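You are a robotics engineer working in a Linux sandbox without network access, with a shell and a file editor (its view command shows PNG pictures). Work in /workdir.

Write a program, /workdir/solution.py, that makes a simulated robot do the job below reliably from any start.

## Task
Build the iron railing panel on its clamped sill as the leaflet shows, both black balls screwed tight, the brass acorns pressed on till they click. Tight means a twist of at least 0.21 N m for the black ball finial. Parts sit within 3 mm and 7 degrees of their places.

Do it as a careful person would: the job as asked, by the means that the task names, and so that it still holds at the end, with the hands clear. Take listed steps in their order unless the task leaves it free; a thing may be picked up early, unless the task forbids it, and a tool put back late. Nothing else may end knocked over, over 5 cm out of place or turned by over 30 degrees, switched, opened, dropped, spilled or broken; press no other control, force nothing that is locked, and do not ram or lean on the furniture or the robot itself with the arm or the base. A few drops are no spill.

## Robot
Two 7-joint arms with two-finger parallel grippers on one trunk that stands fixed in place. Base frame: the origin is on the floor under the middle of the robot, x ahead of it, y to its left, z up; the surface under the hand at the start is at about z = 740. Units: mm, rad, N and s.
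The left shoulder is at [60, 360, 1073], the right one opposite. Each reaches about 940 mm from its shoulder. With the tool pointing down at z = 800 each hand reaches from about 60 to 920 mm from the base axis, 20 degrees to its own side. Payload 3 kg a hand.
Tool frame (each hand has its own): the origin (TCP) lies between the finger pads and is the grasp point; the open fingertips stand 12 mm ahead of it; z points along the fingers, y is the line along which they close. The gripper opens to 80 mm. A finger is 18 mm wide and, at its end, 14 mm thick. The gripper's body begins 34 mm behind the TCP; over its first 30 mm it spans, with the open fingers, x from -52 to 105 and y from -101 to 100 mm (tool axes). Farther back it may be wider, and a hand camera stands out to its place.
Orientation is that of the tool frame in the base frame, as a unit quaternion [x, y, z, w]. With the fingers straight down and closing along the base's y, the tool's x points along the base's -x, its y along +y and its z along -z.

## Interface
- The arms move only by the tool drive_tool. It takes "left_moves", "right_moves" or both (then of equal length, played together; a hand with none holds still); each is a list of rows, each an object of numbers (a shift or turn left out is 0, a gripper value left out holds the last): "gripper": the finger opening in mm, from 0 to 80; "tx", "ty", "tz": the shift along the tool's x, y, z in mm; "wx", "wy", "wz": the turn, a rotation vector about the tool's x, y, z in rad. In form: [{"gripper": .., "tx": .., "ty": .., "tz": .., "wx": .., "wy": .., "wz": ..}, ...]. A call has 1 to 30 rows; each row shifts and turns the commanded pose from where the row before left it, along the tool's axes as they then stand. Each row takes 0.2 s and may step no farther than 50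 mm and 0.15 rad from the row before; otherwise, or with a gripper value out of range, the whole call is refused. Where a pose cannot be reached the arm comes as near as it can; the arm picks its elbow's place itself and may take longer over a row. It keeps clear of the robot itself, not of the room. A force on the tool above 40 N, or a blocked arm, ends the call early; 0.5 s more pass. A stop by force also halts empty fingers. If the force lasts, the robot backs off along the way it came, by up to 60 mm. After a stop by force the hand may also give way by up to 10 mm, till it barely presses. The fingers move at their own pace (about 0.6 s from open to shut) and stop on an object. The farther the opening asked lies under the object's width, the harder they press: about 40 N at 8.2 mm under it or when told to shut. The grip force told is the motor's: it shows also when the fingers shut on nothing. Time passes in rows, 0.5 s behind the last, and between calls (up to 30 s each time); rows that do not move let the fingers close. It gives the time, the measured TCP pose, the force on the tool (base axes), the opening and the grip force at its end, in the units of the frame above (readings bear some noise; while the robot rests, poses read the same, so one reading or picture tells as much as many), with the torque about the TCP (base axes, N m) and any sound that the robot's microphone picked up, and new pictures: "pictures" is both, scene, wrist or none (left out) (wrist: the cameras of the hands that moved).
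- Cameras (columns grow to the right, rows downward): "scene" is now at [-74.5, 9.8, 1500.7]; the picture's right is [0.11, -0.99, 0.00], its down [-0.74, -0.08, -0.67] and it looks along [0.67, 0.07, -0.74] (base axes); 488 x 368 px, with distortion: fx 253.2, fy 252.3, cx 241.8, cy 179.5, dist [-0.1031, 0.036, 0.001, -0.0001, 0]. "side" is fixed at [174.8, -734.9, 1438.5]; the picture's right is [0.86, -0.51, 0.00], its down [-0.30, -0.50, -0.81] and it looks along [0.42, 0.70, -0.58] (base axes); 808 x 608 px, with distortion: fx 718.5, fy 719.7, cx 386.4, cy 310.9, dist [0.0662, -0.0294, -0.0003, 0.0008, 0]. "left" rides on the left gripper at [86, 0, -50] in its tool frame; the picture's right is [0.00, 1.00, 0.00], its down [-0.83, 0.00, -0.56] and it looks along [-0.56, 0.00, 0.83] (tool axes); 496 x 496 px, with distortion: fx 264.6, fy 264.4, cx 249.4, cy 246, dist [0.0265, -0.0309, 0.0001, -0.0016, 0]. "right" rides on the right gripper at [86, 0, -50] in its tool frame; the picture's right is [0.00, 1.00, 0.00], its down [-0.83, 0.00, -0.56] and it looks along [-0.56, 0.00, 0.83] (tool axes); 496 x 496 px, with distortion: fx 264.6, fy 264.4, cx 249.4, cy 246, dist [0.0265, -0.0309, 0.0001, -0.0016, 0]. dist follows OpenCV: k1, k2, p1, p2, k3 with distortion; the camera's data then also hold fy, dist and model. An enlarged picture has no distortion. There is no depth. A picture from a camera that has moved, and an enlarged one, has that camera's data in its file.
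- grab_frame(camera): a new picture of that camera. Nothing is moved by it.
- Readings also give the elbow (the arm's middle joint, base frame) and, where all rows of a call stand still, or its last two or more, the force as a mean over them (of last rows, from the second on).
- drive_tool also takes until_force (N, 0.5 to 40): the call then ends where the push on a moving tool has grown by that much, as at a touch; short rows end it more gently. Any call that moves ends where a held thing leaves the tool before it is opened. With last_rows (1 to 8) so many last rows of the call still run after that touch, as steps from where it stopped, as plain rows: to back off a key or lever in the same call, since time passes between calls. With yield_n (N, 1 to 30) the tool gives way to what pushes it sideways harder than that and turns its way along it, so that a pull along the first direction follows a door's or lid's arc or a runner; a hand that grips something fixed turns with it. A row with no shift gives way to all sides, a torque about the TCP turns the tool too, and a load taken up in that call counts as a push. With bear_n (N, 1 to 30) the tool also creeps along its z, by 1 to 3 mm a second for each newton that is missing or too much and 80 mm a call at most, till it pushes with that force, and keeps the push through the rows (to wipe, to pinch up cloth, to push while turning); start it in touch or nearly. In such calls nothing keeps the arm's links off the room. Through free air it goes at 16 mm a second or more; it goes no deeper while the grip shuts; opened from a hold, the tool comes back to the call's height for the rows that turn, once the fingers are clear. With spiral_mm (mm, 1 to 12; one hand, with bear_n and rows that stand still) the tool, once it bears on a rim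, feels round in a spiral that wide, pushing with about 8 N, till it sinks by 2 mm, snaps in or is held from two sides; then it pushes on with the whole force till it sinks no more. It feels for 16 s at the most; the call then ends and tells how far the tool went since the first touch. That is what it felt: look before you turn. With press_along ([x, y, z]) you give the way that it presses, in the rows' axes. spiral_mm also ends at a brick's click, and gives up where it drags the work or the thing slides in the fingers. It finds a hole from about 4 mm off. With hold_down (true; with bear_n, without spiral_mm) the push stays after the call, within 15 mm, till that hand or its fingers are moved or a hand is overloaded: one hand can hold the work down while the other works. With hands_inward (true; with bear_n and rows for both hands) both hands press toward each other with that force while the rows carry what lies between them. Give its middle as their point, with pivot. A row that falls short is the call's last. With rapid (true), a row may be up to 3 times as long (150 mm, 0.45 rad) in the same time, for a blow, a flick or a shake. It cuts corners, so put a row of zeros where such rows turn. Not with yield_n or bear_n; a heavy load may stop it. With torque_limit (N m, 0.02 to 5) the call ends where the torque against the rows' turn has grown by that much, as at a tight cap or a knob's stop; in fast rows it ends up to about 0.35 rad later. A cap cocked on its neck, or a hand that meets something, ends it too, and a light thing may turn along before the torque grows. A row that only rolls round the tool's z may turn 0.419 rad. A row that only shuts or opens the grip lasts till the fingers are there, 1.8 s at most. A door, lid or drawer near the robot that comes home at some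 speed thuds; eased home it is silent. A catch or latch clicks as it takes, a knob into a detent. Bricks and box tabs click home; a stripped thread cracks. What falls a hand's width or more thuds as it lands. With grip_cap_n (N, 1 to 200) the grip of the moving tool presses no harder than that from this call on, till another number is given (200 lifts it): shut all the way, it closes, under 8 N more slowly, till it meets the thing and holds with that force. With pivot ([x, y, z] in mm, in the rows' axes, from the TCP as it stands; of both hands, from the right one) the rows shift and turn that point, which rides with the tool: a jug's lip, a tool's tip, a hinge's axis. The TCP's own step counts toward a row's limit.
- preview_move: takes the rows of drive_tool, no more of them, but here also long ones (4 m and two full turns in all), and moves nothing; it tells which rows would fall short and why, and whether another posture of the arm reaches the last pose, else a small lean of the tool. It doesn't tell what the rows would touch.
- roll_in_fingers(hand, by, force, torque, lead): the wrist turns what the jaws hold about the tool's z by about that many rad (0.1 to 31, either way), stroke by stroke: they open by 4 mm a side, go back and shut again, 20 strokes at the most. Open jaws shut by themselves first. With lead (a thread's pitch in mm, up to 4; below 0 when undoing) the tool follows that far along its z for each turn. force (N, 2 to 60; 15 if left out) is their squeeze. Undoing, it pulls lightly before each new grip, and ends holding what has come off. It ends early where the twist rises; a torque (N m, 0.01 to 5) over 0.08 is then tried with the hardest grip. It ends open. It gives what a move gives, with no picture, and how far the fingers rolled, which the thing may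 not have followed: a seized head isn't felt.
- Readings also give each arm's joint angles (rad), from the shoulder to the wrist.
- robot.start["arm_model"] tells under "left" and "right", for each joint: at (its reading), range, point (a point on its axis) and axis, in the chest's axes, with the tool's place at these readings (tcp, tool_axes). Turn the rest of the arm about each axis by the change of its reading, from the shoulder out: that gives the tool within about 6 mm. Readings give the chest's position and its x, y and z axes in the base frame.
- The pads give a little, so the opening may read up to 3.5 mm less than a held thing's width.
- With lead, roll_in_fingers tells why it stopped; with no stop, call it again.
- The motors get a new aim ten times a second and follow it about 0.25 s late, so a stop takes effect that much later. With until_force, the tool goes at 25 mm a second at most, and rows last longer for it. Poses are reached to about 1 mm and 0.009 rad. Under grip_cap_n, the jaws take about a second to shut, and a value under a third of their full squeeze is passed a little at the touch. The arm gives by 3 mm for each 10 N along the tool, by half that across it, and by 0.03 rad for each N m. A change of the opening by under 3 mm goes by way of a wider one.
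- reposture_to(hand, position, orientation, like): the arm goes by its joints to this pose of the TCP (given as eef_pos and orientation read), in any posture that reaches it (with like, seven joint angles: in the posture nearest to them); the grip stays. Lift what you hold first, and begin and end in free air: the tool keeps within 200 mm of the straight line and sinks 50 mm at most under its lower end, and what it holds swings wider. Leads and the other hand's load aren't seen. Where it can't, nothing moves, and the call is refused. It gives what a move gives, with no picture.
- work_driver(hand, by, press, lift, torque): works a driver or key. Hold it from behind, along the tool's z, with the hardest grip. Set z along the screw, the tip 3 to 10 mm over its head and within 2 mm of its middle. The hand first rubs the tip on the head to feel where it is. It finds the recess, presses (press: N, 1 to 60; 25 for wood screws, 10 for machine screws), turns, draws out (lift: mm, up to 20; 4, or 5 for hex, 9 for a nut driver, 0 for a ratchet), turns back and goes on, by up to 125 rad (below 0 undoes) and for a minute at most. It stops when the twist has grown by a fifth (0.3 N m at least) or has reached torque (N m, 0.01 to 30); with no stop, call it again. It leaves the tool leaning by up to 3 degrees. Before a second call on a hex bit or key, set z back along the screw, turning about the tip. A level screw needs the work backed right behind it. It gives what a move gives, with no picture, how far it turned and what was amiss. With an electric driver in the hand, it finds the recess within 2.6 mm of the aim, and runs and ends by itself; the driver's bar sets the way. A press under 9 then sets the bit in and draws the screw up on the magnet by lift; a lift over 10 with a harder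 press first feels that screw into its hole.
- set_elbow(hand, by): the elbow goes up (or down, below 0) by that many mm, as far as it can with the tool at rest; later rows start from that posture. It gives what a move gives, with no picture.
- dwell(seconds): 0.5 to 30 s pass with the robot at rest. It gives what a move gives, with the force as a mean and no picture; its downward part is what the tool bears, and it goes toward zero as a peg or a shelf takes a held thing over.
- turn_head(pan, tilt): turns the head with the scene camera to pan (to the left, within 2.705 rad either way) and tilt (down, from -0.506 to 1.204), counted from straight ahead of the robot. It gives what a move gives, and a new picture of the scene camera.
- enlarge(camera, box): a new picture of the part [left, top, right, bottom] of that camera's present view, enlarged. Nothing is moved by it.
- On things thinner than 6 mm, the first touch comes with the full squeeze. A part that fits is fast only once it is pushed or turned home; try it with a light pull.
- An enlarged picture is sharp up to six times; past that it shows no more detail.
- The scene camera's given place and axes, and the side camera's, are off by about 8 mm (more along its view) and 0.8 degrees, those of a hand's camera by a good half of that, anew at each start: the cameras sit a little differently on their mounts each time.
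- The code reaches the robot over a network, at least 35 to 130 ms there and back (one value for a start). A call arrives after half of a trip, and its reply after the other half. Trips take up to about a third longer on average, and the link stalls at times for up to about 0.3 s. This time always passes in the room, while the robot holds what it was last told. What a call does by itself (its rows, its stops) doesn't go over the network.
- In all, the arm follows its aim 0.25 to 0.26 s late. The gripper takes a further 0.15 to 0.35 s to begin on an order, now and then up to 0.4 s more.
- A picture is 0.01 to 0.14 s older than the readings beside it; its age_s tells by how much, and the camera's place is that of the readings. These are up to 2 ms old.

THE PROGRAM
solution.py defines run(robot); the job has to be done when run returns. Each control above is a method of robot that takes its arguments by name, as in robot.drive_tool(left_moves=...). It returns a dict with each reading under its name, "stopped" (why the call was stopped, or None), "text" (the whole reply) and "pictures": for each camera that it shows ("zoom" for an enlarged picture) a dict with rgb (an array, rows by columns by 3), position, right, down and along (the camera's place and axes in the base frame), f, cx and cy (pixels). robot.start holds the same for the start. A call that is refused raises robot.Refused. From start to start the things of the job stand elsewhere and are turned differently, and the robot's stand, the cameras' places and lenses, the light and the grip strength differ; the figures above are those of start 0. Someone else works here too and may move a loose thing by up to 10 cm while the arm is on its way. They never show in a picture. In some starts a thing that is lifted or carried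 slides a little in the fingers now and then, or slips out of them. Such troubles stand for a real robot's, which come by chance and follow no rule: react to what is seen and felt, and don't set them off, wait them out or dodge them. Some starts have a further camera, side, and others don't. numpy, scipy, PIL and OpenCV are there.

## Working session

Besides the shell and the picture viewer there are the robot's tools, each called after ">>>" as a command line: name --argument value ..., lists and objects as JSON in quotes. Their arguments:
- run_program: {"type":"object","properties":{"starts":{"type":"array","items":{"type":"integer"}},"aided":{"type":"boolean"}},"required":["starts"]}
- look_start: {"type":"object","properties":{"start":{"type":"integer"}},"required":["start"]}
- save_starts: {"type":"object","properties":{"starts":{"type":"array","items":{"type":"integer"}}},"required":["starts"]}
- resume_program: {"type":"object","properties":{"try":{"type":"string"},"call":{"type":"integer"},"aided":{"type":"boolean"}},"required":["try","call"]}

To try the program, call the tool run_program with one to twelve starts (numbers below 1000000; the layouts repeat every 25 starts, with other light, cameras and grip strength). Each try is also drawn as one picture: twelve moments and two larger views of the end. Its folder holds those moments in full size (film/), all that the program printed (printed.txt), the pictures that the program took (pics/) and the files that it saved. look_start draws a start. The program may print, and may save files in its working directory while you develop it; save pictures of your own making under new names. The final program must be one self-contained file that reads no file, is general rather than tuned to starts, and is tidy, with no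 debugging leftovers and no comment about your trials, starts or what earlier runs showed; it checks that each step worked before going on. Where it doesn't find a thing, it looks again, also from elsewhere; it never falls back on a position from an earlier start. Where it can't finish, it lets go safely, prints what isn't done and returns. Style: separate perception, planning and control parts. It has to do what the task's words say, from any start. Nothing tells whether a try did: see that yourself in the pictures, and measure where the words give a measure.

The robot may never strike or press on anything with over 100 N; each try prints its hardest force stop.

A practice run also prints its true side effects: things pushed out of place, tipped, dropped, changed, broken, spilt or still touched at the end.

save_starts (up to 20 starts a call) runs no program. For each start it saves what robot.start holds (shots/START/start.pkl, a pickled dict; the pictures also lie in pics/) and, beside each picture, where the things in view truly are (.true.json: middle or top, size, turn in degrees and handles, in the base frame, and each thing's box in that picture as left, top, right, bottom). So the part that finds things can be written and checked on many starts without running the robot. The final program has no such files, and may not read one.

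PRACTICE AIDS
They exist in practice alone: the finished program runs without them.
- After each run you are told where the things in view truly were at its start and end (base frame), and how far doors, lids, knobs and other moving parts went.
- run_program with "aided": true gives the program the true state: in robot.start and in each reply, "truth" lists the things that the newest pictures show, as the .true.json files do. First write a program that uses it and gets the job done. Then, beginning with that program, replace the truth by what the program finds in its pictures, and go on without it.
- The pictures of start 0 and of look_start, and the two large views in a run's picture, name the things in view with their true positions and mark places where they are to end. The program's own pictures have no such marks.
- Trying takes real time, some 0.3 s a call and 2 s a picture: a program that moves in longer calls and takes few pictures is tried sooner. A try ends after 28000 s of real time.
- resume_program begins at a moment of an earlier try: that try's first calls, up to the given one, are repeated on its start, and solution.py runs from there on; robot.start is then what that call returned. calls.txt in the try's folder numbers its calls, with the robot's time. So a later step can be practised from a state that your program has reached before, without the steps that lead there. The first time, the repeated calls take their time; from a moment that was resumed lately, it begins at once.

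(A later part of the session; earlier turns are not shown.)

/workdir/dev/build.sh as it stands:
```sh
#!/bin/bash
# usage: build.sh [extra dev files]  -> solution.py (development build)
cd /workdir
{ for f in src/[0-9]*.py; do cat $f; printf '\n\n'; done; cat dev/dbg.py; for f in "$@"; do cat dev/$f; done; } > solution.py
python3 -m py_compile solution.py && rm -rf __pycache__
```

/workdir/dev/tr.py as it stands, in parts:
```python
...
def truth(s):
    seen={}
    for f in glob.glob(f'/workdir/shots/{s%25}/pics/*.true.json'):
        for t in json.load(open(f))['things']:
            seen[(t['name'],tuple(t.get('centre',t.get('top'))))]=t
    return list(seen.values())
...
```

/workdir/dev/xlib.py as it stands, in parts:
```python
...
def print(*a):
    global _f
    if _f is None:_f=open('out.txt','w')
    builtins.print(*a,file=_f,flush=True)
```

```bash
cd /workdir; cat src/40_kinematics.py src/45_planner.py src/50_control.py src/55_mover.py
```

```text
# ======================================================================
# Planning: the arms' kinematics
# ======================================================================

EASY_POSTURE = np.array([0.2, 0.0, 0.0, 2.2, 0.0, 1.0, -0.5])
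POSTURE_WEIGHT = np.array([0.6, 0.6, 1.0, 0.2, 0.6, 0.2, 0.1])
JOINT_MARGIN = 0.1


class Chain:
    """One arm's joints and link volumes, from the model that the robot gives."""

    def __init__(self, model, chest):
        self.rest = np.array(model["at"], float)
        self.low, self.high = np.array(model["range"], float).T
        self.points = apply(chest, model["point"])
        self.axes = np.array([chest[:3, :3] @ unit(a) for a in model["axis"]])
        tool_axes = np.array(model["tool_axes"], float)
        self.tool = chest @ pose(model["tcp"], axes_from(tool_axes[2], tool_axes[1]))
        self.skew = np.array([np.cross(np.eye(3), a) for a in self.axes])
        self.links = self._link_volumes()

    def _link_volumes(self):
        shoulder, _, upper, elbow, wrist, _, hub = self.points
        hinge, side = self.axes[3], self.axes[5]
        forward = unit(self.axes[4] * np.sign(self.axes[4] @ (wrist - elbow)))
        root = wrist + forward * ((elbow - wrist) @ forward)
        back = -self.tool[:3, 2]
        axle = self.tool[:3, 3] + back * ((wrist - self.tool[:3, 3]) @ back)
        return [(1, Boxes.capsule(shoulder + 0.4 * (upper - shoulder), upper, 66)),
                (2, Boxes.capsule(elbow - 55 * hinge, elbow + 55 * hinge, 62)),
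                (3, Boxes.capsule(root + 30 * forward, wrist - 200 * forward, 66)),
                (4, Boxes.capsule(wrist - 190 * forward + 55 * side, wrist + 85 * side, 48)),
                (4, Boxes.capsule(wrist - 5 * side, wrist + 70 * side, 52)),
                (5, Boxes.capsule(axle + 40 * back, axle - 55 * back, 52))]

    def frames(self, joints):
        """The motion of each link from the model's posture, for rows of joint angles."""
        change = np.atleast_2d(joints) - self.rest
        turn = (np.eye(3) + np.sin(change)[..., None, None] * self.skew
                + (1 - np.cos(change))[..., None, None] * (self.skew @ self.skew))
        out = np.zeros(change.shape + (4, 4))
        out[..., :3, :3] = turn
        out[..., :3, 3] = self.points - (turn @ self.points[..., None])[..., 0]
        out[..., 3, 3] = 1
        for k in range(1, 7):
            out[:, k] = out[:, k - 1] @ out[:, k]
        return out

    def tools(self, joints):
        return self.frames(joints)[:, 6] @ self.tool

    def solve(self, goal, seeds, rounds=40, ease=0.0):
        """Joint angles near the seeds that reach the goal, and which of them do."""
        joints = np.array(np.atleast_2d(seeds), float)
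        low, high = self.low + JOINT_MARGIN, self.high - JOINT_MARGIN
        for count in range(rounds + 1):
            frames = self.frames(joints)
            tools = frames[:, 6] @ self.tool
            miss = np.hstack([(goal[..., :3, 3] - tools[:, :3, 3]) / 300,
                              turn_vector(goal[..., :3, :3] @ tools[:, :3, :3].transpose(0, 2, 1))])
            error = np.linalg.norm(miss, axis=1)
            if count == rounds or (not ease and error.max() < 1e-3):
                break
            axes = (frames[..., :3, :3] @ self.axes[..., None])[..., 0]
            points = (frames[..., :3, :3] @ self.points[..., None])[..., 0] + frames[..., :3, 3]
            jacobian = np.concatenate([np.cross(axes, tools[:, None, :3, 3] - points) / 300, axes], axis=2)
            square = jacobian.transpose(0, 2, 1) @ jacobian + 2e-3 * np.eye(6)
            drift = np.zeros_like(joints)
            if count < rounds - 10:
                drift = ease * POSTURE_WEIGHT * (EASY_POSTURE - joints)
            wanted = miss[..., None] - jacobian.transpose(0, 2, 1) @ drift[..., None]
            step = drift + (jacobian @ np.linalg.solve(square, wanted))[..., 0]
            step *= np.minimum(1, 0.5 / np.maximum(np.abs(step).max(axis=1, keepdims=True), 1e-9))
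            joints = np.clip(joints + step, low, high)
        return joints, error < 5e-3

    def strain(self, joints):
        """How awkward each posture is."""
        room = np.minimum(joints - self.low, self.high - joints)
        return ((POSTURE_WEIGHT * (joints - EASY_POSTURE) ** 2).sum(axis=-1)
                + 30 * (np.maximum(0, 0.4 - room) ** 2).sum(axis=-1))
# ======================================================================
# Planning: free postures and routes
# ======================================================================

SIDES = ("left", "right")
OTHER = {"left": "right", "right": "left"}
TRAVEL_ROOM = 18.0
ARM_ROOM = 12.0


class Trouble(Exception):
    """A step did not work; the message says what was found."""


def finger_boxes(opening):
    spans = []
    for sign in (-1, 1):
        inner = opening / 2
        spans += [(-9.5, 9.5, sign * inner, sign * (inner + 14.5), -6, 12.3),
                  (-10.5, 10.5, sign * (inner + 5), sign * (inner + 22), -17, -6),
                  (-11, 11, sign * (inner + 11), sign * (inner + 27), -34, -17)]
    return Boxes.spanning(spans)


PALM = Boxes.spanning([(-17, 17, -98, 98, -112, -40, 6),
                       (-53, -20, -18, 18, -83, -44),
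                       (70, 110, -15, 15, -80, -43),
                       (20, 80, -8, 8, -98, -62),
                       (-5, 5, -5, 5, -190, -135, 41),
                       (-28, 28, 0, 92, -160, -112)])


def hand_boxes(opening):
    return Boxes.joined([finger_boxes(opening), PALM])


@dataclass
class Limb:
    """What the planner knows of one arm."""
    chain: Chain
    joints: np.ndarray
    tool: np.ndarray
    opening: float = 80.0
    load: Boxes = field(default_factory=lambda: Boxes.spanning([]))

    def hand(self, opening=None):
        return Boxes.joined([hand_boxes(self.opening if opening is None else opening), self.load])

    def link_boxes(self, joints=None):
        frames = self.chain.frames(self.joints if joints is None else joints)
        return [boxes.placed(frames[:, link]) for link, boxes in self.chain.links]


class Planner:
    """Finds postures and joint-space routes that keep an arm off the room and the other arm."""

    def __init__(self, limbs):
        self.limbs = limbs
        self.random = np.random.default_rng(0)

    def body(self, side, joints=None, with_load=True):
        """The boxes of an arm with its hand, as it stands or in another posture."""
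        limb = self.limbs[side]
        tool = limb.tool if joints is None else limb.chain.tools(joints)
        hand = limb.hand() if with_load else hand_boxes(limb.opening)
        return Boxes.joined(limb.link_boxes(joints) + [hand.placed(tool)])

    def arm_room(self, side, joints, obstacles):
        """The least distance from the arm's links to the obstacles, for each posture."""
        sets = self.limbs[side].link_boxes(joints)
        return Boxes.joined(sets).gaps(obstacles).reshape(len(sets), -1).min(axis=0)

    def hand_room(self, side, tools, obstacles, hand=None):
        """The least distance from the hand and its load to the obstacles, for each tool pose."""
        hand = self.limbs[side].hand() if hand is None else hand
        return hand.placed(tools).gaps(obstacles, 40.0).reshape(-1, len(hand)).min(axis=1)

    def room(self, side, joints, obstacles):
        tools = self.limbs[side].chain.tools(joints)
        return np.minimum(self.arm_room(side, joints, obstacles), self.hand_room(side, tools, obstacles))

    def postures(self, side, tools, obstacles, tries=20):
        """(cost, joints), best first, of postures at the first tool pose from which straight
        moves through the others stay within the joints' ranges and keep the links clear."""
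        limb = self.limbs[side]
        chain = limb.chain
        seeds = EASY_POSTURE + self.random.normal(size=(tries, 7)) * [0.5, 0.4, 0.5, 0.3, 0.7, 0.4, 0.0]
        seeds[:, 6] = np.linspace(chain.low[6] + 0.3, chain.high[6] - 0.3, tries)
        eased, ok = chain.solve(tools[0], np.vstack([limb.joints, seeds]), ease=0.25)
        loose, loose_ok = chain.solve(tools[0], np.vstack([limb.joints, seeds]), rounds=25)
        first = np.vstack([eased[ok], loose[loose_ok]])
        if not len(first):
            return []
        first = first[np.unique(np.round(first / 0.12), axis=0, return_index=True)[1]]
        joints, good = first, np.ones(len(first), bool)
        strain, room = chain.strain(first), self.arm_room(side, first, obstacles)
        good &= room > TRAVEL_ROOM + 2
        for tool in sampled_line(tools, 40.0, 0.2)[1:]:
            moved, ok = chain.solve(tool, joints, rounds=8)
            good &= ok & (np.abs(moved - joints).max(axis=1) < 0.5)
            joints = moved
            strain = np.maximum(strain, chain.strain(joints))
            room = np.minimum(room, self.arm_room(side, joints, obstacles))
        good &= room > ARM_ROOM
        cost = strain + 0.04 * ((first - limb.joints) ** 2).sum(axis=1) + 0.03 * np.maximum(0, 60 - room)
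        return [(cost[k], first[k]) for k in np.argsort(cost) if good[k]]

    def follows(self, side, tools, obstacles):
        """Whether the arm can go straight through these tool poses from its present posture."""
        limb = self.limbs[side]
        joints = limb.joints[None]
        for tool in sampled_line(tools, 40.0, 0.2):
            moved, ok = limb.chain.solve(tool, joints, rounds=8)
            if not ok[0] or np.abs(moved - joints).max() > 0.5 or self.arm_room(side, moved, obstacles)[0] < ARM_ROOM:
                return False
            joints = moved
        return True

    def route(self, side, goal, obstacles):
        """Joint-space waypoints from the present posture to the goal, or None."""
        start = self.limbs[side].joints
        chain = self.limbs[side].chain
        ends = self.room(side, np.array([start, goal]), obstacles)

        def free(a, b):
            count = int(np.abs(a - b).max() / 0.035) + 2
            joints = np.linspace(a, b, count)
            need = np.full(count, TRAVEL_ROOM)
            for end, room in zip((start, goal), ends):
                need = np.minimum(need, room - 1 + 40 * np.abs(joints - end).max(axis=1))
            return all((self.room(side, joints[k::4], obstacles) >= need[k::4]).all() for k in range(min(4, count)))

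        if free(start, goal):
            return [goal]
        for height in (60, 120, 200):
            rise = [chain.solve(shifted(chain.tools(q)[0], EZ * height), q)[0][0] for q in (start, goal)]
            path = [start] + rise + [goal]
            if all(free(a, b) for a, b in zip(path, path[1:])):
                return shortened(path, free)[1:]
        path = self._grow_trees(chain, start, goal, free)
        return None if path is None else shortened(path, free)[1:]

    def _grow_trees(self, chain, start, goal, free):
        trees = [[(start, None)], [(goal, None)]]
        for count in range(500):
            mine, theirs = trees[count % 2], trees[1 - count % 2]
            share = self.random.random()
            middle = (start * share + goal * (1 - share) + 0.5 * EASY_POSTURE) / 1.5
            aim = np.clip(middle + self.random.normal(size=7) * 0.6, chain.low + 0.2, chain.high - 0.2)
            near = min(mine, key=lambda node: np.linalg.norm(node[0] - aim))
            new = near[0] + (aim - near[0]) * min(1, 0.7 / np.linalg.norm(aim - near[0]))
            if not free(near[0], new):
                continue
            mine.append((new, near))
            far = min(theirs, key=lambda node: np.linalg.norm(node[0] - new))
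            if free(new, far[0]):
                path = lineage(mine[-1])[::-1] + lineage(far)
                return path if count % 2 == 0 else path[::-1]
        return None


def lineage(node):
    return [] if node is None else [node[0]] + lineage(node[1])


def shortened(path, free):
    out, at = [path[0]], 0
    while at < len(path) - 1:
        at = next(k for k in range(len(path) - 1, at, -1) if k == at + 1 or free(path[at], path[k]))
        out.append(path[at])
    return out


def sampled_line(tools, step, turn):
    """Poses along straight moves through the given ones, the first included."""
    out = [tools[0]]
    for a, b in zip(tools, tools[1:]):
        distance, angle = apart(a, b)
        count = max(1, int(np.ceil(max(distance / step, angle / turn))))
        out += [between(a, b, (k + 1) / count) for k in range(count)]
    return out
# ======================================================================
# Control
# ======================================================================

class Lost(Trouble):
    """The held part has left the fingers."""


class Rig:
    """The robot and its newest readings."""

    def __init__(self, robot):
        self.robot = robot
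        self.readings = dict(robot.start)
        chest = np.array(robot.start["chest axes"], float)
        chest = pose(robot.start["chest position"], axes_from(chest[2], chest[1]))
        self.arms = {side: Arm(self, side, Chain(robot.start["arm_model"][side], chest)) for side in SIDES}

    def call(self, control, **arguments):
        reply = getattr(self.robot, control)(**arguments)
        self.readings.update(reply)
        for arm in self.arms.values():
            arm.refresh()
        return reply


class Arm:
    """Moves one hand and keeps track of its commanded pose."""

    def __init__(self, rig, side, chain):
        self.rig, self.side = rig, side
        self.limb = Limb(chain, np.array(self.reading("joint angles")), self.tool)
        self.aim = self.seen_at = self.tool
        self.moved = False
        self.part = None
        self.hold = None
        self.held_gap = 0.0

    def reading(self, name):
        return self.rig.readings[f"{self.side}_{name}"]

    def refresh(self):
        self.limb.joints = np.array(self.reading("joint angles"))
        self.limb.tool, self.limb.opening = self.tool, self.gap

    @property
    def tool(self):
        return pose(self.reading("eef_pos"), Rotation.from_quat(self.reading("orientation")).as_matrix())

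    @property
    def gap(self):
        return float(self.reading("finger_gap"))

    @property
    def force(self):
        return np.array(self.reading("wrist_force"), float)

    @property
    def torque(self):
        return np.array(self.reading("wrist_torque"), float)

    def drive(self, rows, **options):
        self.moved = True
        return self.rig.call("drive_tool", **{f"{self.side}_moves": rows}, **options)

    def glide(self, goal, step=30.0, turn=0.1, **options):
        """Goes straight to the goal in rows of `step` mm; returns why it was stopped, or None."""
        line = sampled_line([self.aim, goal], step, turn)
        for first in range(0, len(line) - 1, 30):
            piece = line[first:first + 31]
            rows = []
            for a, b in zip(piece, piece[1:]):
                change = inverse(a) @ b
                values = np.r_[change[:3, 3], turn_vector(change[:3, :3])]
                rows.append(dict(zip(("tx", "ty", "tz", "wx", "wy", "wz"), map(float, values))))
            self.aim = piece[-1]
            reply = self.drive(rows, **options)
            if reply["stopped"]:
                self.aim = self.tool
                return reply["stopped"]
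        return None

    def settle(self):
        """Lets the last move die away."""
        if self.moved:
            self.rig.call("dwell", seconds=0.5)
            for arm in self.rig.arms.values():
                arm.moved = False

    def check(self, stopped):
        """Raises if the held part is gone, or if a free move was stopped."""
        if self.part is not None and abs(self.gap - self.held_gap) > 4:
            raise Lost(f"the {self.part.shape.name} has left the {self.side} hand")
        if stopped:
            raise Trouble(f"the {self.side} arm was stopped: {stopped}")

    def swing(self, joints, tool=None):
        """Goes by the joints to a posture, in halves where the robot will not do it at once."""
        chain = self.limb.chain
        goal = chain.tools(joints)[0] if tool is None else tool
        start = self.limb.joints
        if np.abs(joints - start).max() <= 1.6:
            try:
                reply = self.rig.call("reposture_to", hand=self.side, position=goal[:3, 3].tolist(),
                                      orientation=Rotation.from_matrix(goal[:3, :3]).as_quat().tolist(),
                                      like=[float(q) for q in joints])
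            except self.rig.robot.Refused as refusal:
                if np.abs(joints - start).max() < 0.25:
                    raise Trouble(f"the {self.side} arm would not move: {refusal}") from refusal
            else:
                self.moved = True
                self.aim = self.tool if reply["stopped"] else goal
                return reply["stopped"]
        return self.swing((start + joints) / 2) or self.swing(joints, tool)

    def set_fingers(self, opening, **options):
        return self.drive([{"gripper": float(opening)}], **options)
PARKING = {"left": (330, 310, 1130), "right": (330, -380, 1130)}


@dataclass
class Plan:
    """A posture at the first of some tool poses, from which the others are reached straight."""
    cost: float
    joints: np.ndarray
    tools: list
    tag: object = None


class Mover:
    """Plans and makes the arms' free moves among the things on the bench."""

    def __init__(self, rig):
        self.rig, self.arms = rig, rig.arms
        self.planner = Planner({side: arm.limb for side, arm in rig.arms.items()})
        self.bench = None
        self.unseen = Boxes.spanning([(300, 1500, -1500, 1500, 0, 1000), ROBOT_PLATE, HEAD_POLE])

    def surroundings(self, skip=()):
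        return Boxes.joined([self.unseen] + ([self.bench.obstacles(skip)] if self.bench else []))

    def obstacles(self, side, skip=()):
        return Boxes.joined([self.surroundings(skip), self.planner.body(OTHER[side])])

    def choose(self, side, options, obstacles=None, keep=4, most=40):
        """The best plan for options (cost, tool poses, tag), or None; the first pose must be in free air."""
        obstacles = self.obstacles(side) if obstacles is None else obstacles
        options = sorted(options, key=lambda option: option[0])
        if not options:
            return None
        free = self.planner.hand_room(side, np.array([tools[0] for _, tools, _ in options]), obstacles) > TRAVEL_ROOM
        plans = []
        for cost, tools, tag in list(itertools.compress(options, free))[:most]:
            if len(plans) >= keep or (plans and cost > min(plan.cost for plan in plans)):
                break
            postures = self.planner.postures(side, tools, obstacles)
            if postures:
                plans.append(Plan(cost + postures[0][0], postures[0][1], tools, tag))
        return min(plans, key=lambda plan: plan.cost, default=None)

    def go(self, side, plan):
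        """Travels to the plan's first pose; the other arm makes way if it has to."""
        arm = self.arms[side]
        other = self.planner.body(OTHER[side])
        ahead = [plan.joints]
        for tool in plan.tools[1:]:
            ahead.append(arm.limb.chain.solve(tool, ahead[-1])[0][0])
        if self.planner.room(side, np.array(ahead), other).min() < 35:
            self.park(OTHER[side])
        route = self.planner.route(side, plan.joints, self.obstacles(side))
        if route is None:
            self.park(OTHER[side])
            route = self.planner.route(side, plan.joints, self.obstacles(side))
        self.follow(side, route, plan.tools[0])

    def follow(self, side, route, tool):
        if route is None:
            raise Trouble(f"no free way for the {side} arm")
        arm = self.arms[side]
        for joints in route:
            arm.check(arm.swing(joints, tool if joints is route[-1] else None))

    def park(self, side):
        arm = self.arms[side]
        place = np.array(PARKING[side], float)
        if arm.part is not None:
            place = self.bench.point(-110, 330 if side == "left" else -330, 340)
        if np.linalg.norm(arm.tool[:3, 3] - place) < 20:
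            return
        options = [(abs(heading), [pose(place + (ahead, 0, 0), tool_down(heading))], None)
                   for heading in (0, 0.8, -0.8) for ahead in (0, 60)]
        plan = self.choose(side, options)
        if plan is None:
            raise Trouble(f"no place for the {side} arm to wait")
        self.follow(side, self.planner.route(side, plan.joints, self.obstacles(side)), plan.tools[0])
```

```bash
cd /workdir; cat src/60_eyes.py src/70_setup.py dev/dbg.py dev/e5.py dev/off.py dev/t1.py dev/tr.py dev/mont.py
```

```text
class Eyes:
    """Aims the cameras and turns their pictures into views."""

    def __init__(self, rig, mover):
        self.rig, self.mover, self.arms = rig, mover, rig.arms
        self.lenses = {name: picture_view(picture, np.eye(4)) for name, picture in rig.robot.start["pictures"].items()}
        self.mounts = {side: np.eye(4) for side in SIDES}
        self.offsets = {side: [] for side in SIDES}
        self.whites = {}
        self.level = 740.0

    def offset(self, side):
        """By how much the places told with a hand's pictures lie off its readings."""
        return np.mean(self.offsets[side], axis=0) if self.offsets[side] else np.zeros(3)

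    def camera(self, side, tool=None):
        return (self.arms[side].tool if tool is None else tool) @ CAMERA_MOUNT @ self.mounts[side]

    def robot_boxes(self, side=None):
        """The robot's boxes and the dark ones among them, as a camera of this hand is to mask them."""
        solid, dark = [], [Boxes.spanning([ROBOT_PLATE])]
        for name, arm in self.arms.items():
            pads = [(-9.5, 9.5, s * (arm.gap / 2 - 1), s * (arm.gap / 2 + 9), -6.5, 12.8) for s in (-1, 1)]
            if name == side:
                solid.append(Boxes.joined([finger_boxes(arm.gap), Boxes.spanning([(-24, 24, -104, 104, -100, -33)])])
                             .placed(arm.tool))
            else:
                solid.append(self.mover.planner.body(name, with_load=False))
                pads += [(-53, -20, -18, 18, -83, -44), (70, 110, -15, 15, -80, -43), (20, 80, -8, 8, -98, -62)]
            dark.append(Boxes.spanning(pads).placed(arm.tool))
        return Boxes.joined(solid), Boxes.joined(dark)

    def view_of(self, name, picture, frame):
        view = picture_view(picture, frame, robot=self.robot_boxes(name))
        grid = np.stack(np.meshgrid(np.arange(4, view.width, 8), np.arange(4, view.height, 8)), axis=-1).reshape(-1, 2)
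        rays = view.rays(grid)
        points = view.eye + rays * ((view.eye[2] - self.level) / np.maximum(-rays[:, 2], 1e-3))[:, None]
        bench = self.mover.bench
        if bench is None:
            bare = (np.abs(points[:, :2] - (550, 0)) < (200, 450)).all(axis=1)
        else:
            things = Boxes.joined([bench.thing_boxes().grown(8), view.robot[0]])
            bare = (bench.inside(points) > 10) & (ray_hits(view.eye, rays, things) > 1e5)
        white = table_colour(view.image[grid[bare, 1], grid[bare, 0]])
        if white is not None:
            self.whites.setdefault(name, []).append(white)
        if name not in self.whites:
            raise Trouble(f"the {name} camera does not show the table")
        view.image /= np.median(self.whites[name], axis=0).astype(np.float32)
        return view

    def scene(self, pan=None, tilt=None):
        reply = (self.rig.call("grab_frame", camera="scene") if pan is None
                 else self.rig.call("turn_head", pan=pan, tilt=tilt))
        picture = reply["pictures"]["scene"]
        return self.view_of("scene", picture, picture_frame(picture))

    def take(self, side, point=None, half=None):
        """A view by this hand's camera, enlarged to `half` mm round the point."""
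        arm = self.arms[side]
        for each in self.arms.values():
            each.settle()
        lens = self.lenses[side]
        lens.frame = self.camera(side)
        size = lens.width if point is None else int(np.clip(2 * half * lens.scale(point), 90, lens.width))
        if size > 0.85 * lens.width:
            reply = self.rig.call("grab_frame", camera=side)
        else:
            left, top = np.clip(lens.project(point) - size / 2, 0, (lens.width - size, lens.height - size)).astype(int)
            reply = self.rig.call("enlarge", camera=side, box=[int(left), int(top), int(left + size), int(top + size)])
        picture = next(iter(reply["pictures"].values()))
        told = picture_frame(picture)
        self.offsets[side].append((told @ inverse(CAMERA_MOUNT))[:3, 3] - arm.tool[:3, 3])
        given = shifted(told, -self.offset(side))
        arm.seen_at = given @ inverse(CAMERA_MOUNT)
        view = self.view_of(side, picture, given @ self.mounts[side])
        view.told = told
        return view

    def viewpoint(self, point, distance, heading, lean):
        """The tool pose whose camera looks at the point, leaning from straight down toward the heading."""
        axes = rotation(EZ * heading) @ rotation(EY * (CAMERA_TILT - lean)) @ tool_down(0)
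        return pose(point - axes @ (CAMERA_MOUNT[:3, 3] + distance * CAMERA_MOUNT[:3, 2]), axes)

    def clear_lines(self, eyes, points, screens):
        """The share of the points that each eye sees past the screens."""
        shares = []
        for eye in eyes:
            way = points - eye
            length = np.linalg.norm(way, axis=1)
            shares.append(np.mean(ray_hits(eye, way / length[:, None], screens) > length - 12))
        return np.array(shares)
# ======================================================================
# The job: finding the bench and the parts
# ======================================================================

class Setup:
    """Finds the bench, sets the hand cameras true on the sill's holes, and takes the overview."""

    def __init__(self, mover, eyes):
        self.mover, self.eyes, self.arms = mover, eyes, mover.arms

    def clear_view(self):
        for side, arm in self.arms.items():
            rise = 1070 - arm.tool[2, 3]
            if rise > 0:
                arm.check(arm.glide(shifted(arm.aim, EZ * rise)))
        for side in SIDES:
            self.mover.park(side)

    def find_bench(self):
        centre = np.array([550.0, 0.0, self.eyes.level])
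        for pan, tilt in ((None, None), (0.0, 0.85), (0.35, 0.85), (-0.35, 0.85)):
            view = self.eyes.scene(pan, tilt)
            score, sill = find_sill(view, centre, (480, 600), np.arange(-1.56, 1.57, 0.06), 4.0)
            if score > 0.45:
                score, sill = find_sill(view, sill[:3, 3], 260, heading_of(sill) + np.arange(-0.08, 0.09, 0.01), 2.0)
                bench = Bench(sill)
                for shape, spot, half in ((LEAFLET, (270, 0), 200), (RACK, (0, 350), 150)):
                    headings = heading_of(sill) + np.arange(-0.6, 0.61, 0.05)
                    found = bench.candidates(shape, [view], bench.point(*spot), half, 1, headings=headings)
                    log(shape.name, [(s, bench.local(f[:3, 3]), heading_of(f)) for s, f in found])
                    if found and found[0][0] > 0.3:
                        bench.things.append(Thing(shape, found[0][1], "fixed"))
                if len(bench.things) == 3:
                    return bench
        raise Trouble("the sill, the leaflet and the rack were not all found")

    def guard_unseen(self, bench):
        """Keeps the arms over what may lie on the table, and off the roughly known tall things."""
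        rack, leaflet = bench.of(RACK, "fixed")[0], bench.of(LEAFLET, "fixed")[0]
        self.mover.unseen = Boxes.joined([Boxes.spanning([(*BENCH_TOP, 0, 70)]).placed(bench.frame),
                                          Boxes.spanning([(-70, 70, -80, 80, 0, 190, 10)]).placed(rack.frame),
                                          leaflet.boxes().grown(25)])

    def shoot_sill(self, side, sill, stations):
        shots = []
        centre = apply(sill, (0, 0, SILL_HEIGHT))
        outward = 1 if side == "right" else -1
        for heading, lean, distance in stations:
            options = [(abs(turn) + 2 * abs(tip) + farther / 60,
                        [self.eyes.viewpoint(centre, distance + farther, outward * (heading + turn), lean + tip)], None)
                       for turn in (0, -0.3, -0.6) for tip in (0, -0.2, 0.2) for farther in (0, 40, 80)]
            plan = self.mover.choose(side, options, self.mover.surroundings(), keep=2)
            if plan is not None:
                self.mover.go(side, plan)
                shots.append(self.eyes.take(side, centre, 175 if distance < 300 else 250))
        return shots

    def calibrate_hand(self, side, bench):
        views = self.shoot_sill(side, bench.frame, [(0, 0.1, 340)])
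        if not views:
            raise Trouble(f"the {side} hand cannot look at the sill")
        score, sill = find_sill(views[0], bench.frame[:3, 3], (110, 290),
                                heading_of(bench.frame) + np.arange(-0.06, 0.061, 0.01), 1.2)
        log('sill', side, score, sill[:3, 3], heading_of(sill))
        if score < 0.45:
            raise Trouble(f"the {side} camera does not show the sill")
        for stations in ([(0, 0.7, 210), (1.3, 0.55, 250), (2.3, 0.3, 220)],
                         [(-0.5, 0.4, 260), (0.7, 0.2, 220), (1.8, 0.6, 280)]):
            views += self.shoot_sill(side, sill, stations)
            result = calibrate([(view, shifted(view.told, -self.eyes.offset(side))) for view in views], sill)
            log('calibration', side, result and (result[0][:3, 3], turn_vector(result[0][:3, :3]) * 1000, result[1][:3, 3], heading_of(result[1]) * 1000, result[2]))
            if result is not None and result[2] < 0.3:
                self.eyes.mounts[side] = result[0]
                return result[1]
        raise Trouble(f"the {side} camera could not be set true on the sill's holes")

    def overview(self, side, bench, spots):
        views = []
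        for x, y in spots:
            point = bench.point(x, y)
            options = [(abs(lean - 0.1) * 3 + abs(heading) + (distance - 380) / 60,
                        [self.eyes.viewpoint(point, distance, heading, lean)], None)
                       for lean in (0.1, 0.3, 0.5, -0.1) for heading in (0, 0.6, -0.6) for distance in (380, 440)]
            plan = self.mover.choose(side, options, self.mover.surroundings(), keep=2)
            if plan is not None:
                self.mover.go(side, plan)
                views.append(self.eyes.take(side, point, 270))
        return views

    def run(self):
        self.clear_view()
        bench = self.mover.bench = self.find_bench()
        self.guard_unseen(bench)
        rough, sills, views = bench.frame, [], []
        for side, spots in (("right", [(-70, -30), (130, -60), (130, -390), (-70, -390)]),
                            ("left", [(-70, 60), (130, 60), (130, 400), (-70, 400)])):
            sills.append(self.calibrate_hand(side, bench))
            bench.sill.frame = sills[-1]
            views += self.overview(side, bench, spots)
            self.mover.park(side)
        if apart(*sills)[0] > 3:
            raise Trouble("the two hands do not agree on the sill's place")
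        bench.sill.frame = between(*sills, 0.5)
        for thing in bench.things[1:]:
            thing.frame = shifted(thing.frame, bench.frame[:3, 3] - rough[:3, 3])
        self.eyes.level = bench.level
        return bench, views

# ---- development logging ----
import builtins, pickle, time
_f = open('out.txt', 'w')
_t0 = time.time()
def log(*a):
    np.set_printoptions(precision=2, suppress=True, linewidth=170)
    builtins.print(*a, file=_f, flush=True)
_call = Rig.call
_cf = open('trace.txt', 'w')
_n = [0]
def _traced(self, control, **k):
    t = time.time(); _n[0] += 1
    try:
        r = _call(self, control, **k)
    except Exception as e:
        builtins.print(_n[0], control, 'REFUSED', e, file=_cf, flush=True); raise
    h = k.get('hand') or ('left' if 'left_moves' in k else 'right' if 'right_moves' in k else None)
    s = {a: (len(b) if a.endswith('moves') and len(b) > 1 else ([{x: round(y, 3) for x, y in b[0].items() if abs(y) > 1e-4 or x == 'gripper'}] if a.endswith('moves') else b)) for a, b in k.items() if a not in ('like', 'orientation', 'position')}
    extra = [l for l in r['text'].split('\n') if not l.startswith(('left_', 'right_', 'time_s', 'chest', 'head', 'left joints', 'right joints', 'taken', 'truth'))]
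    if h: extra += [r.get(h + x) for x in ('_eef_pos', '_wrist_force', '_finger_gap', '_finger_force')]
    builtins.print(_n[0], '%.0f/%.1f' % (time.time() - _t0, time.time() - t), r.get('time_s'), control, s, extra, file=_cf, flush=True)
    return r
Rig.call = _traced
_shots = []
_view_of = Eyes.view_of
def _keep(self, name, picture, frame):
    v = _view_of(self, name, picture, frame)
    b = self.mover.bench
    pk = lambda B: (B.centre, B.axes, B.half, B.radius)
    d = dict(n=len(_shots), call=_n[0], name=name, picture=picture, frame=frame, white=np.median(self.whites[name], axis=0), last_white=self.whites[name][-1],
             robot=[pk(x) for x in v.robot], tools={s: a.tool for s, a in self.arms.items()}, gaps={s: a.gap for s, a in self.arms.items()},
             joints={s: a.limb.joints for s, a in self.arms.items()},
             things=b and [(t.shape.name, t.frame, t.state) for t in b.things], truth=self.rig.readings.get('truth'))
    d['picture'] = {k: (cv2.imencode('.png', x)[1] if k == 'rgb' else x) for k, x in picture.items()}
    v.n = len(_shots); _shots.append(1)
    with open('shots.pkl', 'ab') as f: pickle.dump(d, f)
    return v
Eyes.view_of = _keep
def run(robot):
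    import traceback
    try:
        rig=Rig(robot); mover=Mover(rig); eyes=Eyes(rig,mover)
        bench,views=Setup(mover,eyes).run()
        log('done',bench.frame[:3,3],[v.n for v in views],time.time()-_t0,time.process_time(),rig.readings['time_s'])
        pickle.dump(dict(sill=bench.frame,views=[v.n for v in views],things=[(t.shape.name,t.frame,t.state) for t in bench.things]),open('setup.pkl','wb'))
    except Exception: log(traceback.format_exc())
import glob,pickle,sys,time,types
sys.path.insert(0,'/workdir/dev')
exec(compile('\n\n'.join(open(f).read() for f in sorted(glob.glob('/workdir/src/[0-9]*.py'))),'SRC','exec'),globals())
open('/tmp/SRC.py','w').write('\n\n'.join(open(f).read() for f in sorted(glob.glob('/workdir/src/[0-9]*.py'))))
import tr
from mont import mont
from PIL import Image
np.set_printoptions(precision=2,suppress=True,linewidth=170)
log=print
SHAPES={s.name:s for s in (SCROLL,BAR,POST,RAIL,BALL,ACORN,LEAFLET,RACK,BLOCK,BATTEN,SILL)}
def rundir(n): return glob.glob(f'/workdir/runs/{n:03d}_*')[0]
def shots(n):
    out=[]
    with open(rundir(n)+'/shots.pkl','rb') as f:
        while True:
            try: out.append(pickle.load(f))
            except EOFError: return out
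def view(d):
    p=dict(d['picture']);p['rgb']=cv2.imdecode(p['rgb'],cv2.IMREAD_COLOR)
    v=picture_view(p,d['frame'],d['white'],tuple(Boxes(*x) for x in d['robot']));v.rgb=p['rgb'];v.n=d['n'];return v
def bench_of(things):
    b=Bench(things[0][1]);b.things+= [Thing(SHAPES[n],f,s) for n,f,s in things[1:]];return b
def show(v,things=(),sight=None,k=1):
    im=(np.clip(v.image*(.72,.62,.48),0,1)**.75*255).astype('uint8')
    if sight is not None: im[~sight.open]=(im[~sight.open]*.5+(0,0,90)).astype('uint8')
    im=cv2.resize(im,None,fx=k,fy=k,interpolation=cv2.INTER_CUBIC)
    for t in things:
        p,_=outline(v,t.shape,t.frame)
        if len(p):
            for u in (v.project(apply(t.frame,p))+.5)*k-.5:
                if 0<=u[0]<im.shape[1]-1 and 0<=u[1]<im.shape[0]-1: im[int(round(u[1])),int(round(u[0]))]=(0,255,0)
    return im
from off import *
class Fake:
    Refused=ValueError
for s in range(int(sys.argv[1]),int(sys.argv[2])):
    r=Fake();r.start=tr.start(s);rig=Rig(r);mover=Mover(rig);eyes=Eyes(rig,mover)
    p=r.start['pictures']['scene'];eyes.scene=lambda a,b:eyes.view_of('scene',p,picture_frame(p))
    out=[];import off;off.log=lambda *a:out.append(a);t=time.time()
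    try:b=Setup(mover,eyes).find_bench()
    except Trouble as e: print(s,e,out[:2]);continue
    S=tr.sill(s)-[0,35];lf=[t for t in tr.truth(s) if t['name']=='leaflet']
    print(s,'%.1f'%(time.time()-t),b.frame[:2,3]-S,'%.2f'%heading_of(b.frame),[(n,round(f[0][0],2),f[0][1][:2].round().tolist(),round(f[0][2],2)) for n,f in out],[(np.array(t['centre'][:2])-S,round(np.radians(t['yaw']+90),2)) for t in lf])
import json,glob,pickle,numpy as np
def truth(s):
    seen={}
    for f in glob.glob(f'/workdir/shots/{s%25}/pics/*.true.json'):
        for t in json.load(open(f))['things']:
            seen[(t['name'],tuple(t.get('centre',t.get('top'))))]=t
    return list(seen.values())
def sill(s):
    b=np.mean([t['centre'] for t in truth(s) if t['name']=='plain end post'],0)
    return np.array([b[0]+60,b[1]-300])
def start(s): return pickle.load(open(f'/workdir/shots/{s}/start.pkl','rb'))
import sys,glob,numpy as np
from PIL import Image, ImageDraw
def mont(files,out='/workdir/pics/m.png',cols=3,size=496,gamma=1.0):
    n=len(files);rows=(n+cols-1)//cols
    W=Image.new('RGB',(cols*size,rows*size))
    for i,f in enumerate(files):
        im=Image.open(f).convert('RGB') if isinstance(f,str) else Image.fromarray(f)
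        if gamma!=1: im=Image.fromarray((255*(np.array(im)/255.)**gamma).astype('uint8'))
        k=size/max(im.size); im=im.resize((int(im.size[0]*k),int(im.size[1]*k)),Image.LANCZOS)
        ImageDraw.Draw(im).text((3,3),f.split('/')[-1] if isinstance(f,str) else str(i),fill='yellow')
        W.paste(im,((i%cols)*size,(i//cols)*size))
    W.save(out)
if __name__=='__main__':
    mont(sys.argv[4:],cols=int(sys.argv[1]),size=int(sys.argv[2]),gamma=float(sys.argv[3]))
```

```bash
cd /workdir; python3 dev/mont.py 3 488 1.0 shots/18/pics/000_scene.png shots/24/pics/000_scene.png shots/3/pics/000_scene.png shots/18/pics/000_side.png shots/24/pics/000_side.png shots/3/pics/000_side.png; python3 -c "
import sys;sys.path.insert(0,'dev')
import tr
for t in tr.truth(18): print(t)
" | cut -c1-260
```

```text
{'name': 'twisted bar', 'centre': [605.0, 515.0, 835.0], 'size': [18.0, 18.0, 178.0], 'yaw': -90.0, 'tilt': 0, 'foot_top_z': [746.0, 924.0], 'box': [389, 234, 467, 322]}
{'name': 'twisted bar', 'centre': [605.0, 455.0, 835.0], 'size': [18.0, 18.0, 178.0], 'yaw': -90.0, 'tilt': 0, 'foot_top_z': [746.0, 924.0], 'box': [349, 235, 408, 323]}
{'name': 'twisted bar', 'centre': [605.0, 395.0, 835.0], 'size': [18.0, 18.0, 178.0], 'yaw': -90.0, 'tilt': 0, 'foot_top_z': [746.0, 924.0], 'box': [309, 235, 349, 323]}
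{'name': 'plain end post', 'centre': [505.0, 485.0, 834.0], 'size': [16.0, 16.0, 176.0], 'yaw': -90.0, 'tilt': 0, 'foot_top_z': [746.0, 922.0], 'box': [387, 167, 485, 240]}
{'name': 'plain end post', 'centre': [505.0, 425.0, 834.0], 'size': [16.0, 16.0, 176.0], 'yaw': -90.0, 'tilt': 0, 'foot_top_z': [746.0, 922.0], 'box': [341, 167, 412, 240]}
{'name': 'heart scroll', 'centre': [666.0, 1.0, 748.0], 'size': [52.0, 16.0, 93.0], 'yaw': 16.0, 'tilt': 91, 'foot_top_z': [739.0, 756.0], 'box': [41, 253, 99, 282]}
{'name': 'heart scroll', 'centre': [732.0, -175.0, 748.0], 'size': [52.0, 16.0, 93.0], 'yaw': -53.0, 'tilt': 91, 'foot_top_z': [739.0, 756.0], 'box': [-24, 271, 18, 310]}
{'name': 'heart scroll', 'centre': [709.0, -362.0, 748.0], 'size': [52.0, 16.0, 93.0], 'yaw': -53.0, 'tilt': 91, 'foot_top_z': [739.0, 756.0]}
{'name': 'heart scroll', 'centre': [485.0, -335.0, 748.0], 'size': [52.0, 16.0, 93.0], 'yaw': 56.0, 'tilt': 91, 'foot_top_z': [739.0, 756.0]}
{'name': 'punched top rail', 'centre': [476.0, 162.0, 744.0], 'size': [336.0, 25.0, 8.0], 'yaw': -85.0, 'tilt': 0, 'foot_top_z': [740.0, 748.0], 'box': [14, 122, 275, 168]}
{'name': 'black ball finial', 'centre': [634.0, 207.0, 759.0], 'size': [29.0, 29.0, 38.0], 'yaw': 137.0, 'tilt': 0, 'foot_top_z': [740.0, 778.0], 'box': [181, 240, 202, 264]}
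{'name': 'black ball finial', 'centre': [705.0, 434.0, 759.0], 'size': [29.0, 29.0, 38.0], 'yaw': -152.0, 'tilt': 0, 'foot_top_z': [740.0, 778.0], 'box': [320, 276, 327, 294]}
{'name': 'brass acorn finial', 'centre': [387.0, -365.0, 761.0], 'size': [29.0, 29.0, 43.0], 'yaw': 133.0, 'tilt': 0, 'foot_top_z': [740.0, 783.0]}
{'name': 'brass acorn finial', 'centre': [413.0, 93.0, 761.0], 'size': [29.0, 29.0, 43.0], 'yaw': -171.0, 'tilt': 0, 'foot_top_z': [740.0, 783.0], 'box': [46, 76, 81, 106]}
{'name': 'brass acorn finial', 'centre': [475.0, -197.0, 761.0], 'size': [29.0, 29.0, 43.0], 'yaw': -66.0, 'tilt': 0, 'foot_top_z': [740.0, 783.0]}
```

View /workdir/pics/m.png

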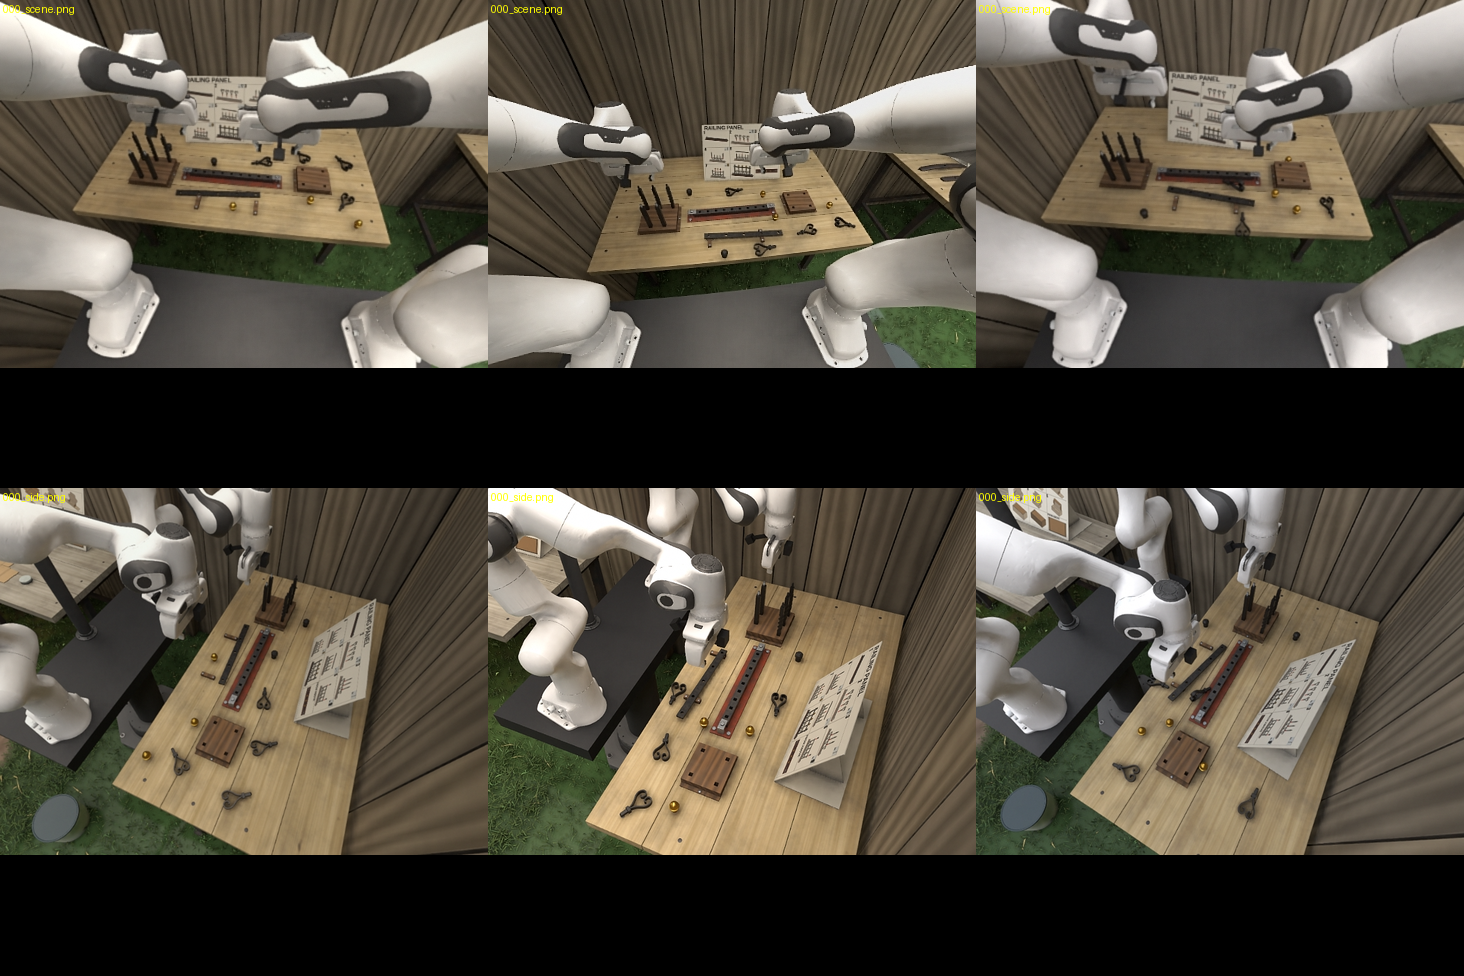

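```bash
cd /workdir; sed -i 's/found\[0\]\[0\] > 0.3:/found[0][0] > 0.2:/' src/70_setup.py; dev/build.sh e5.py
```

```text
(no output)
```

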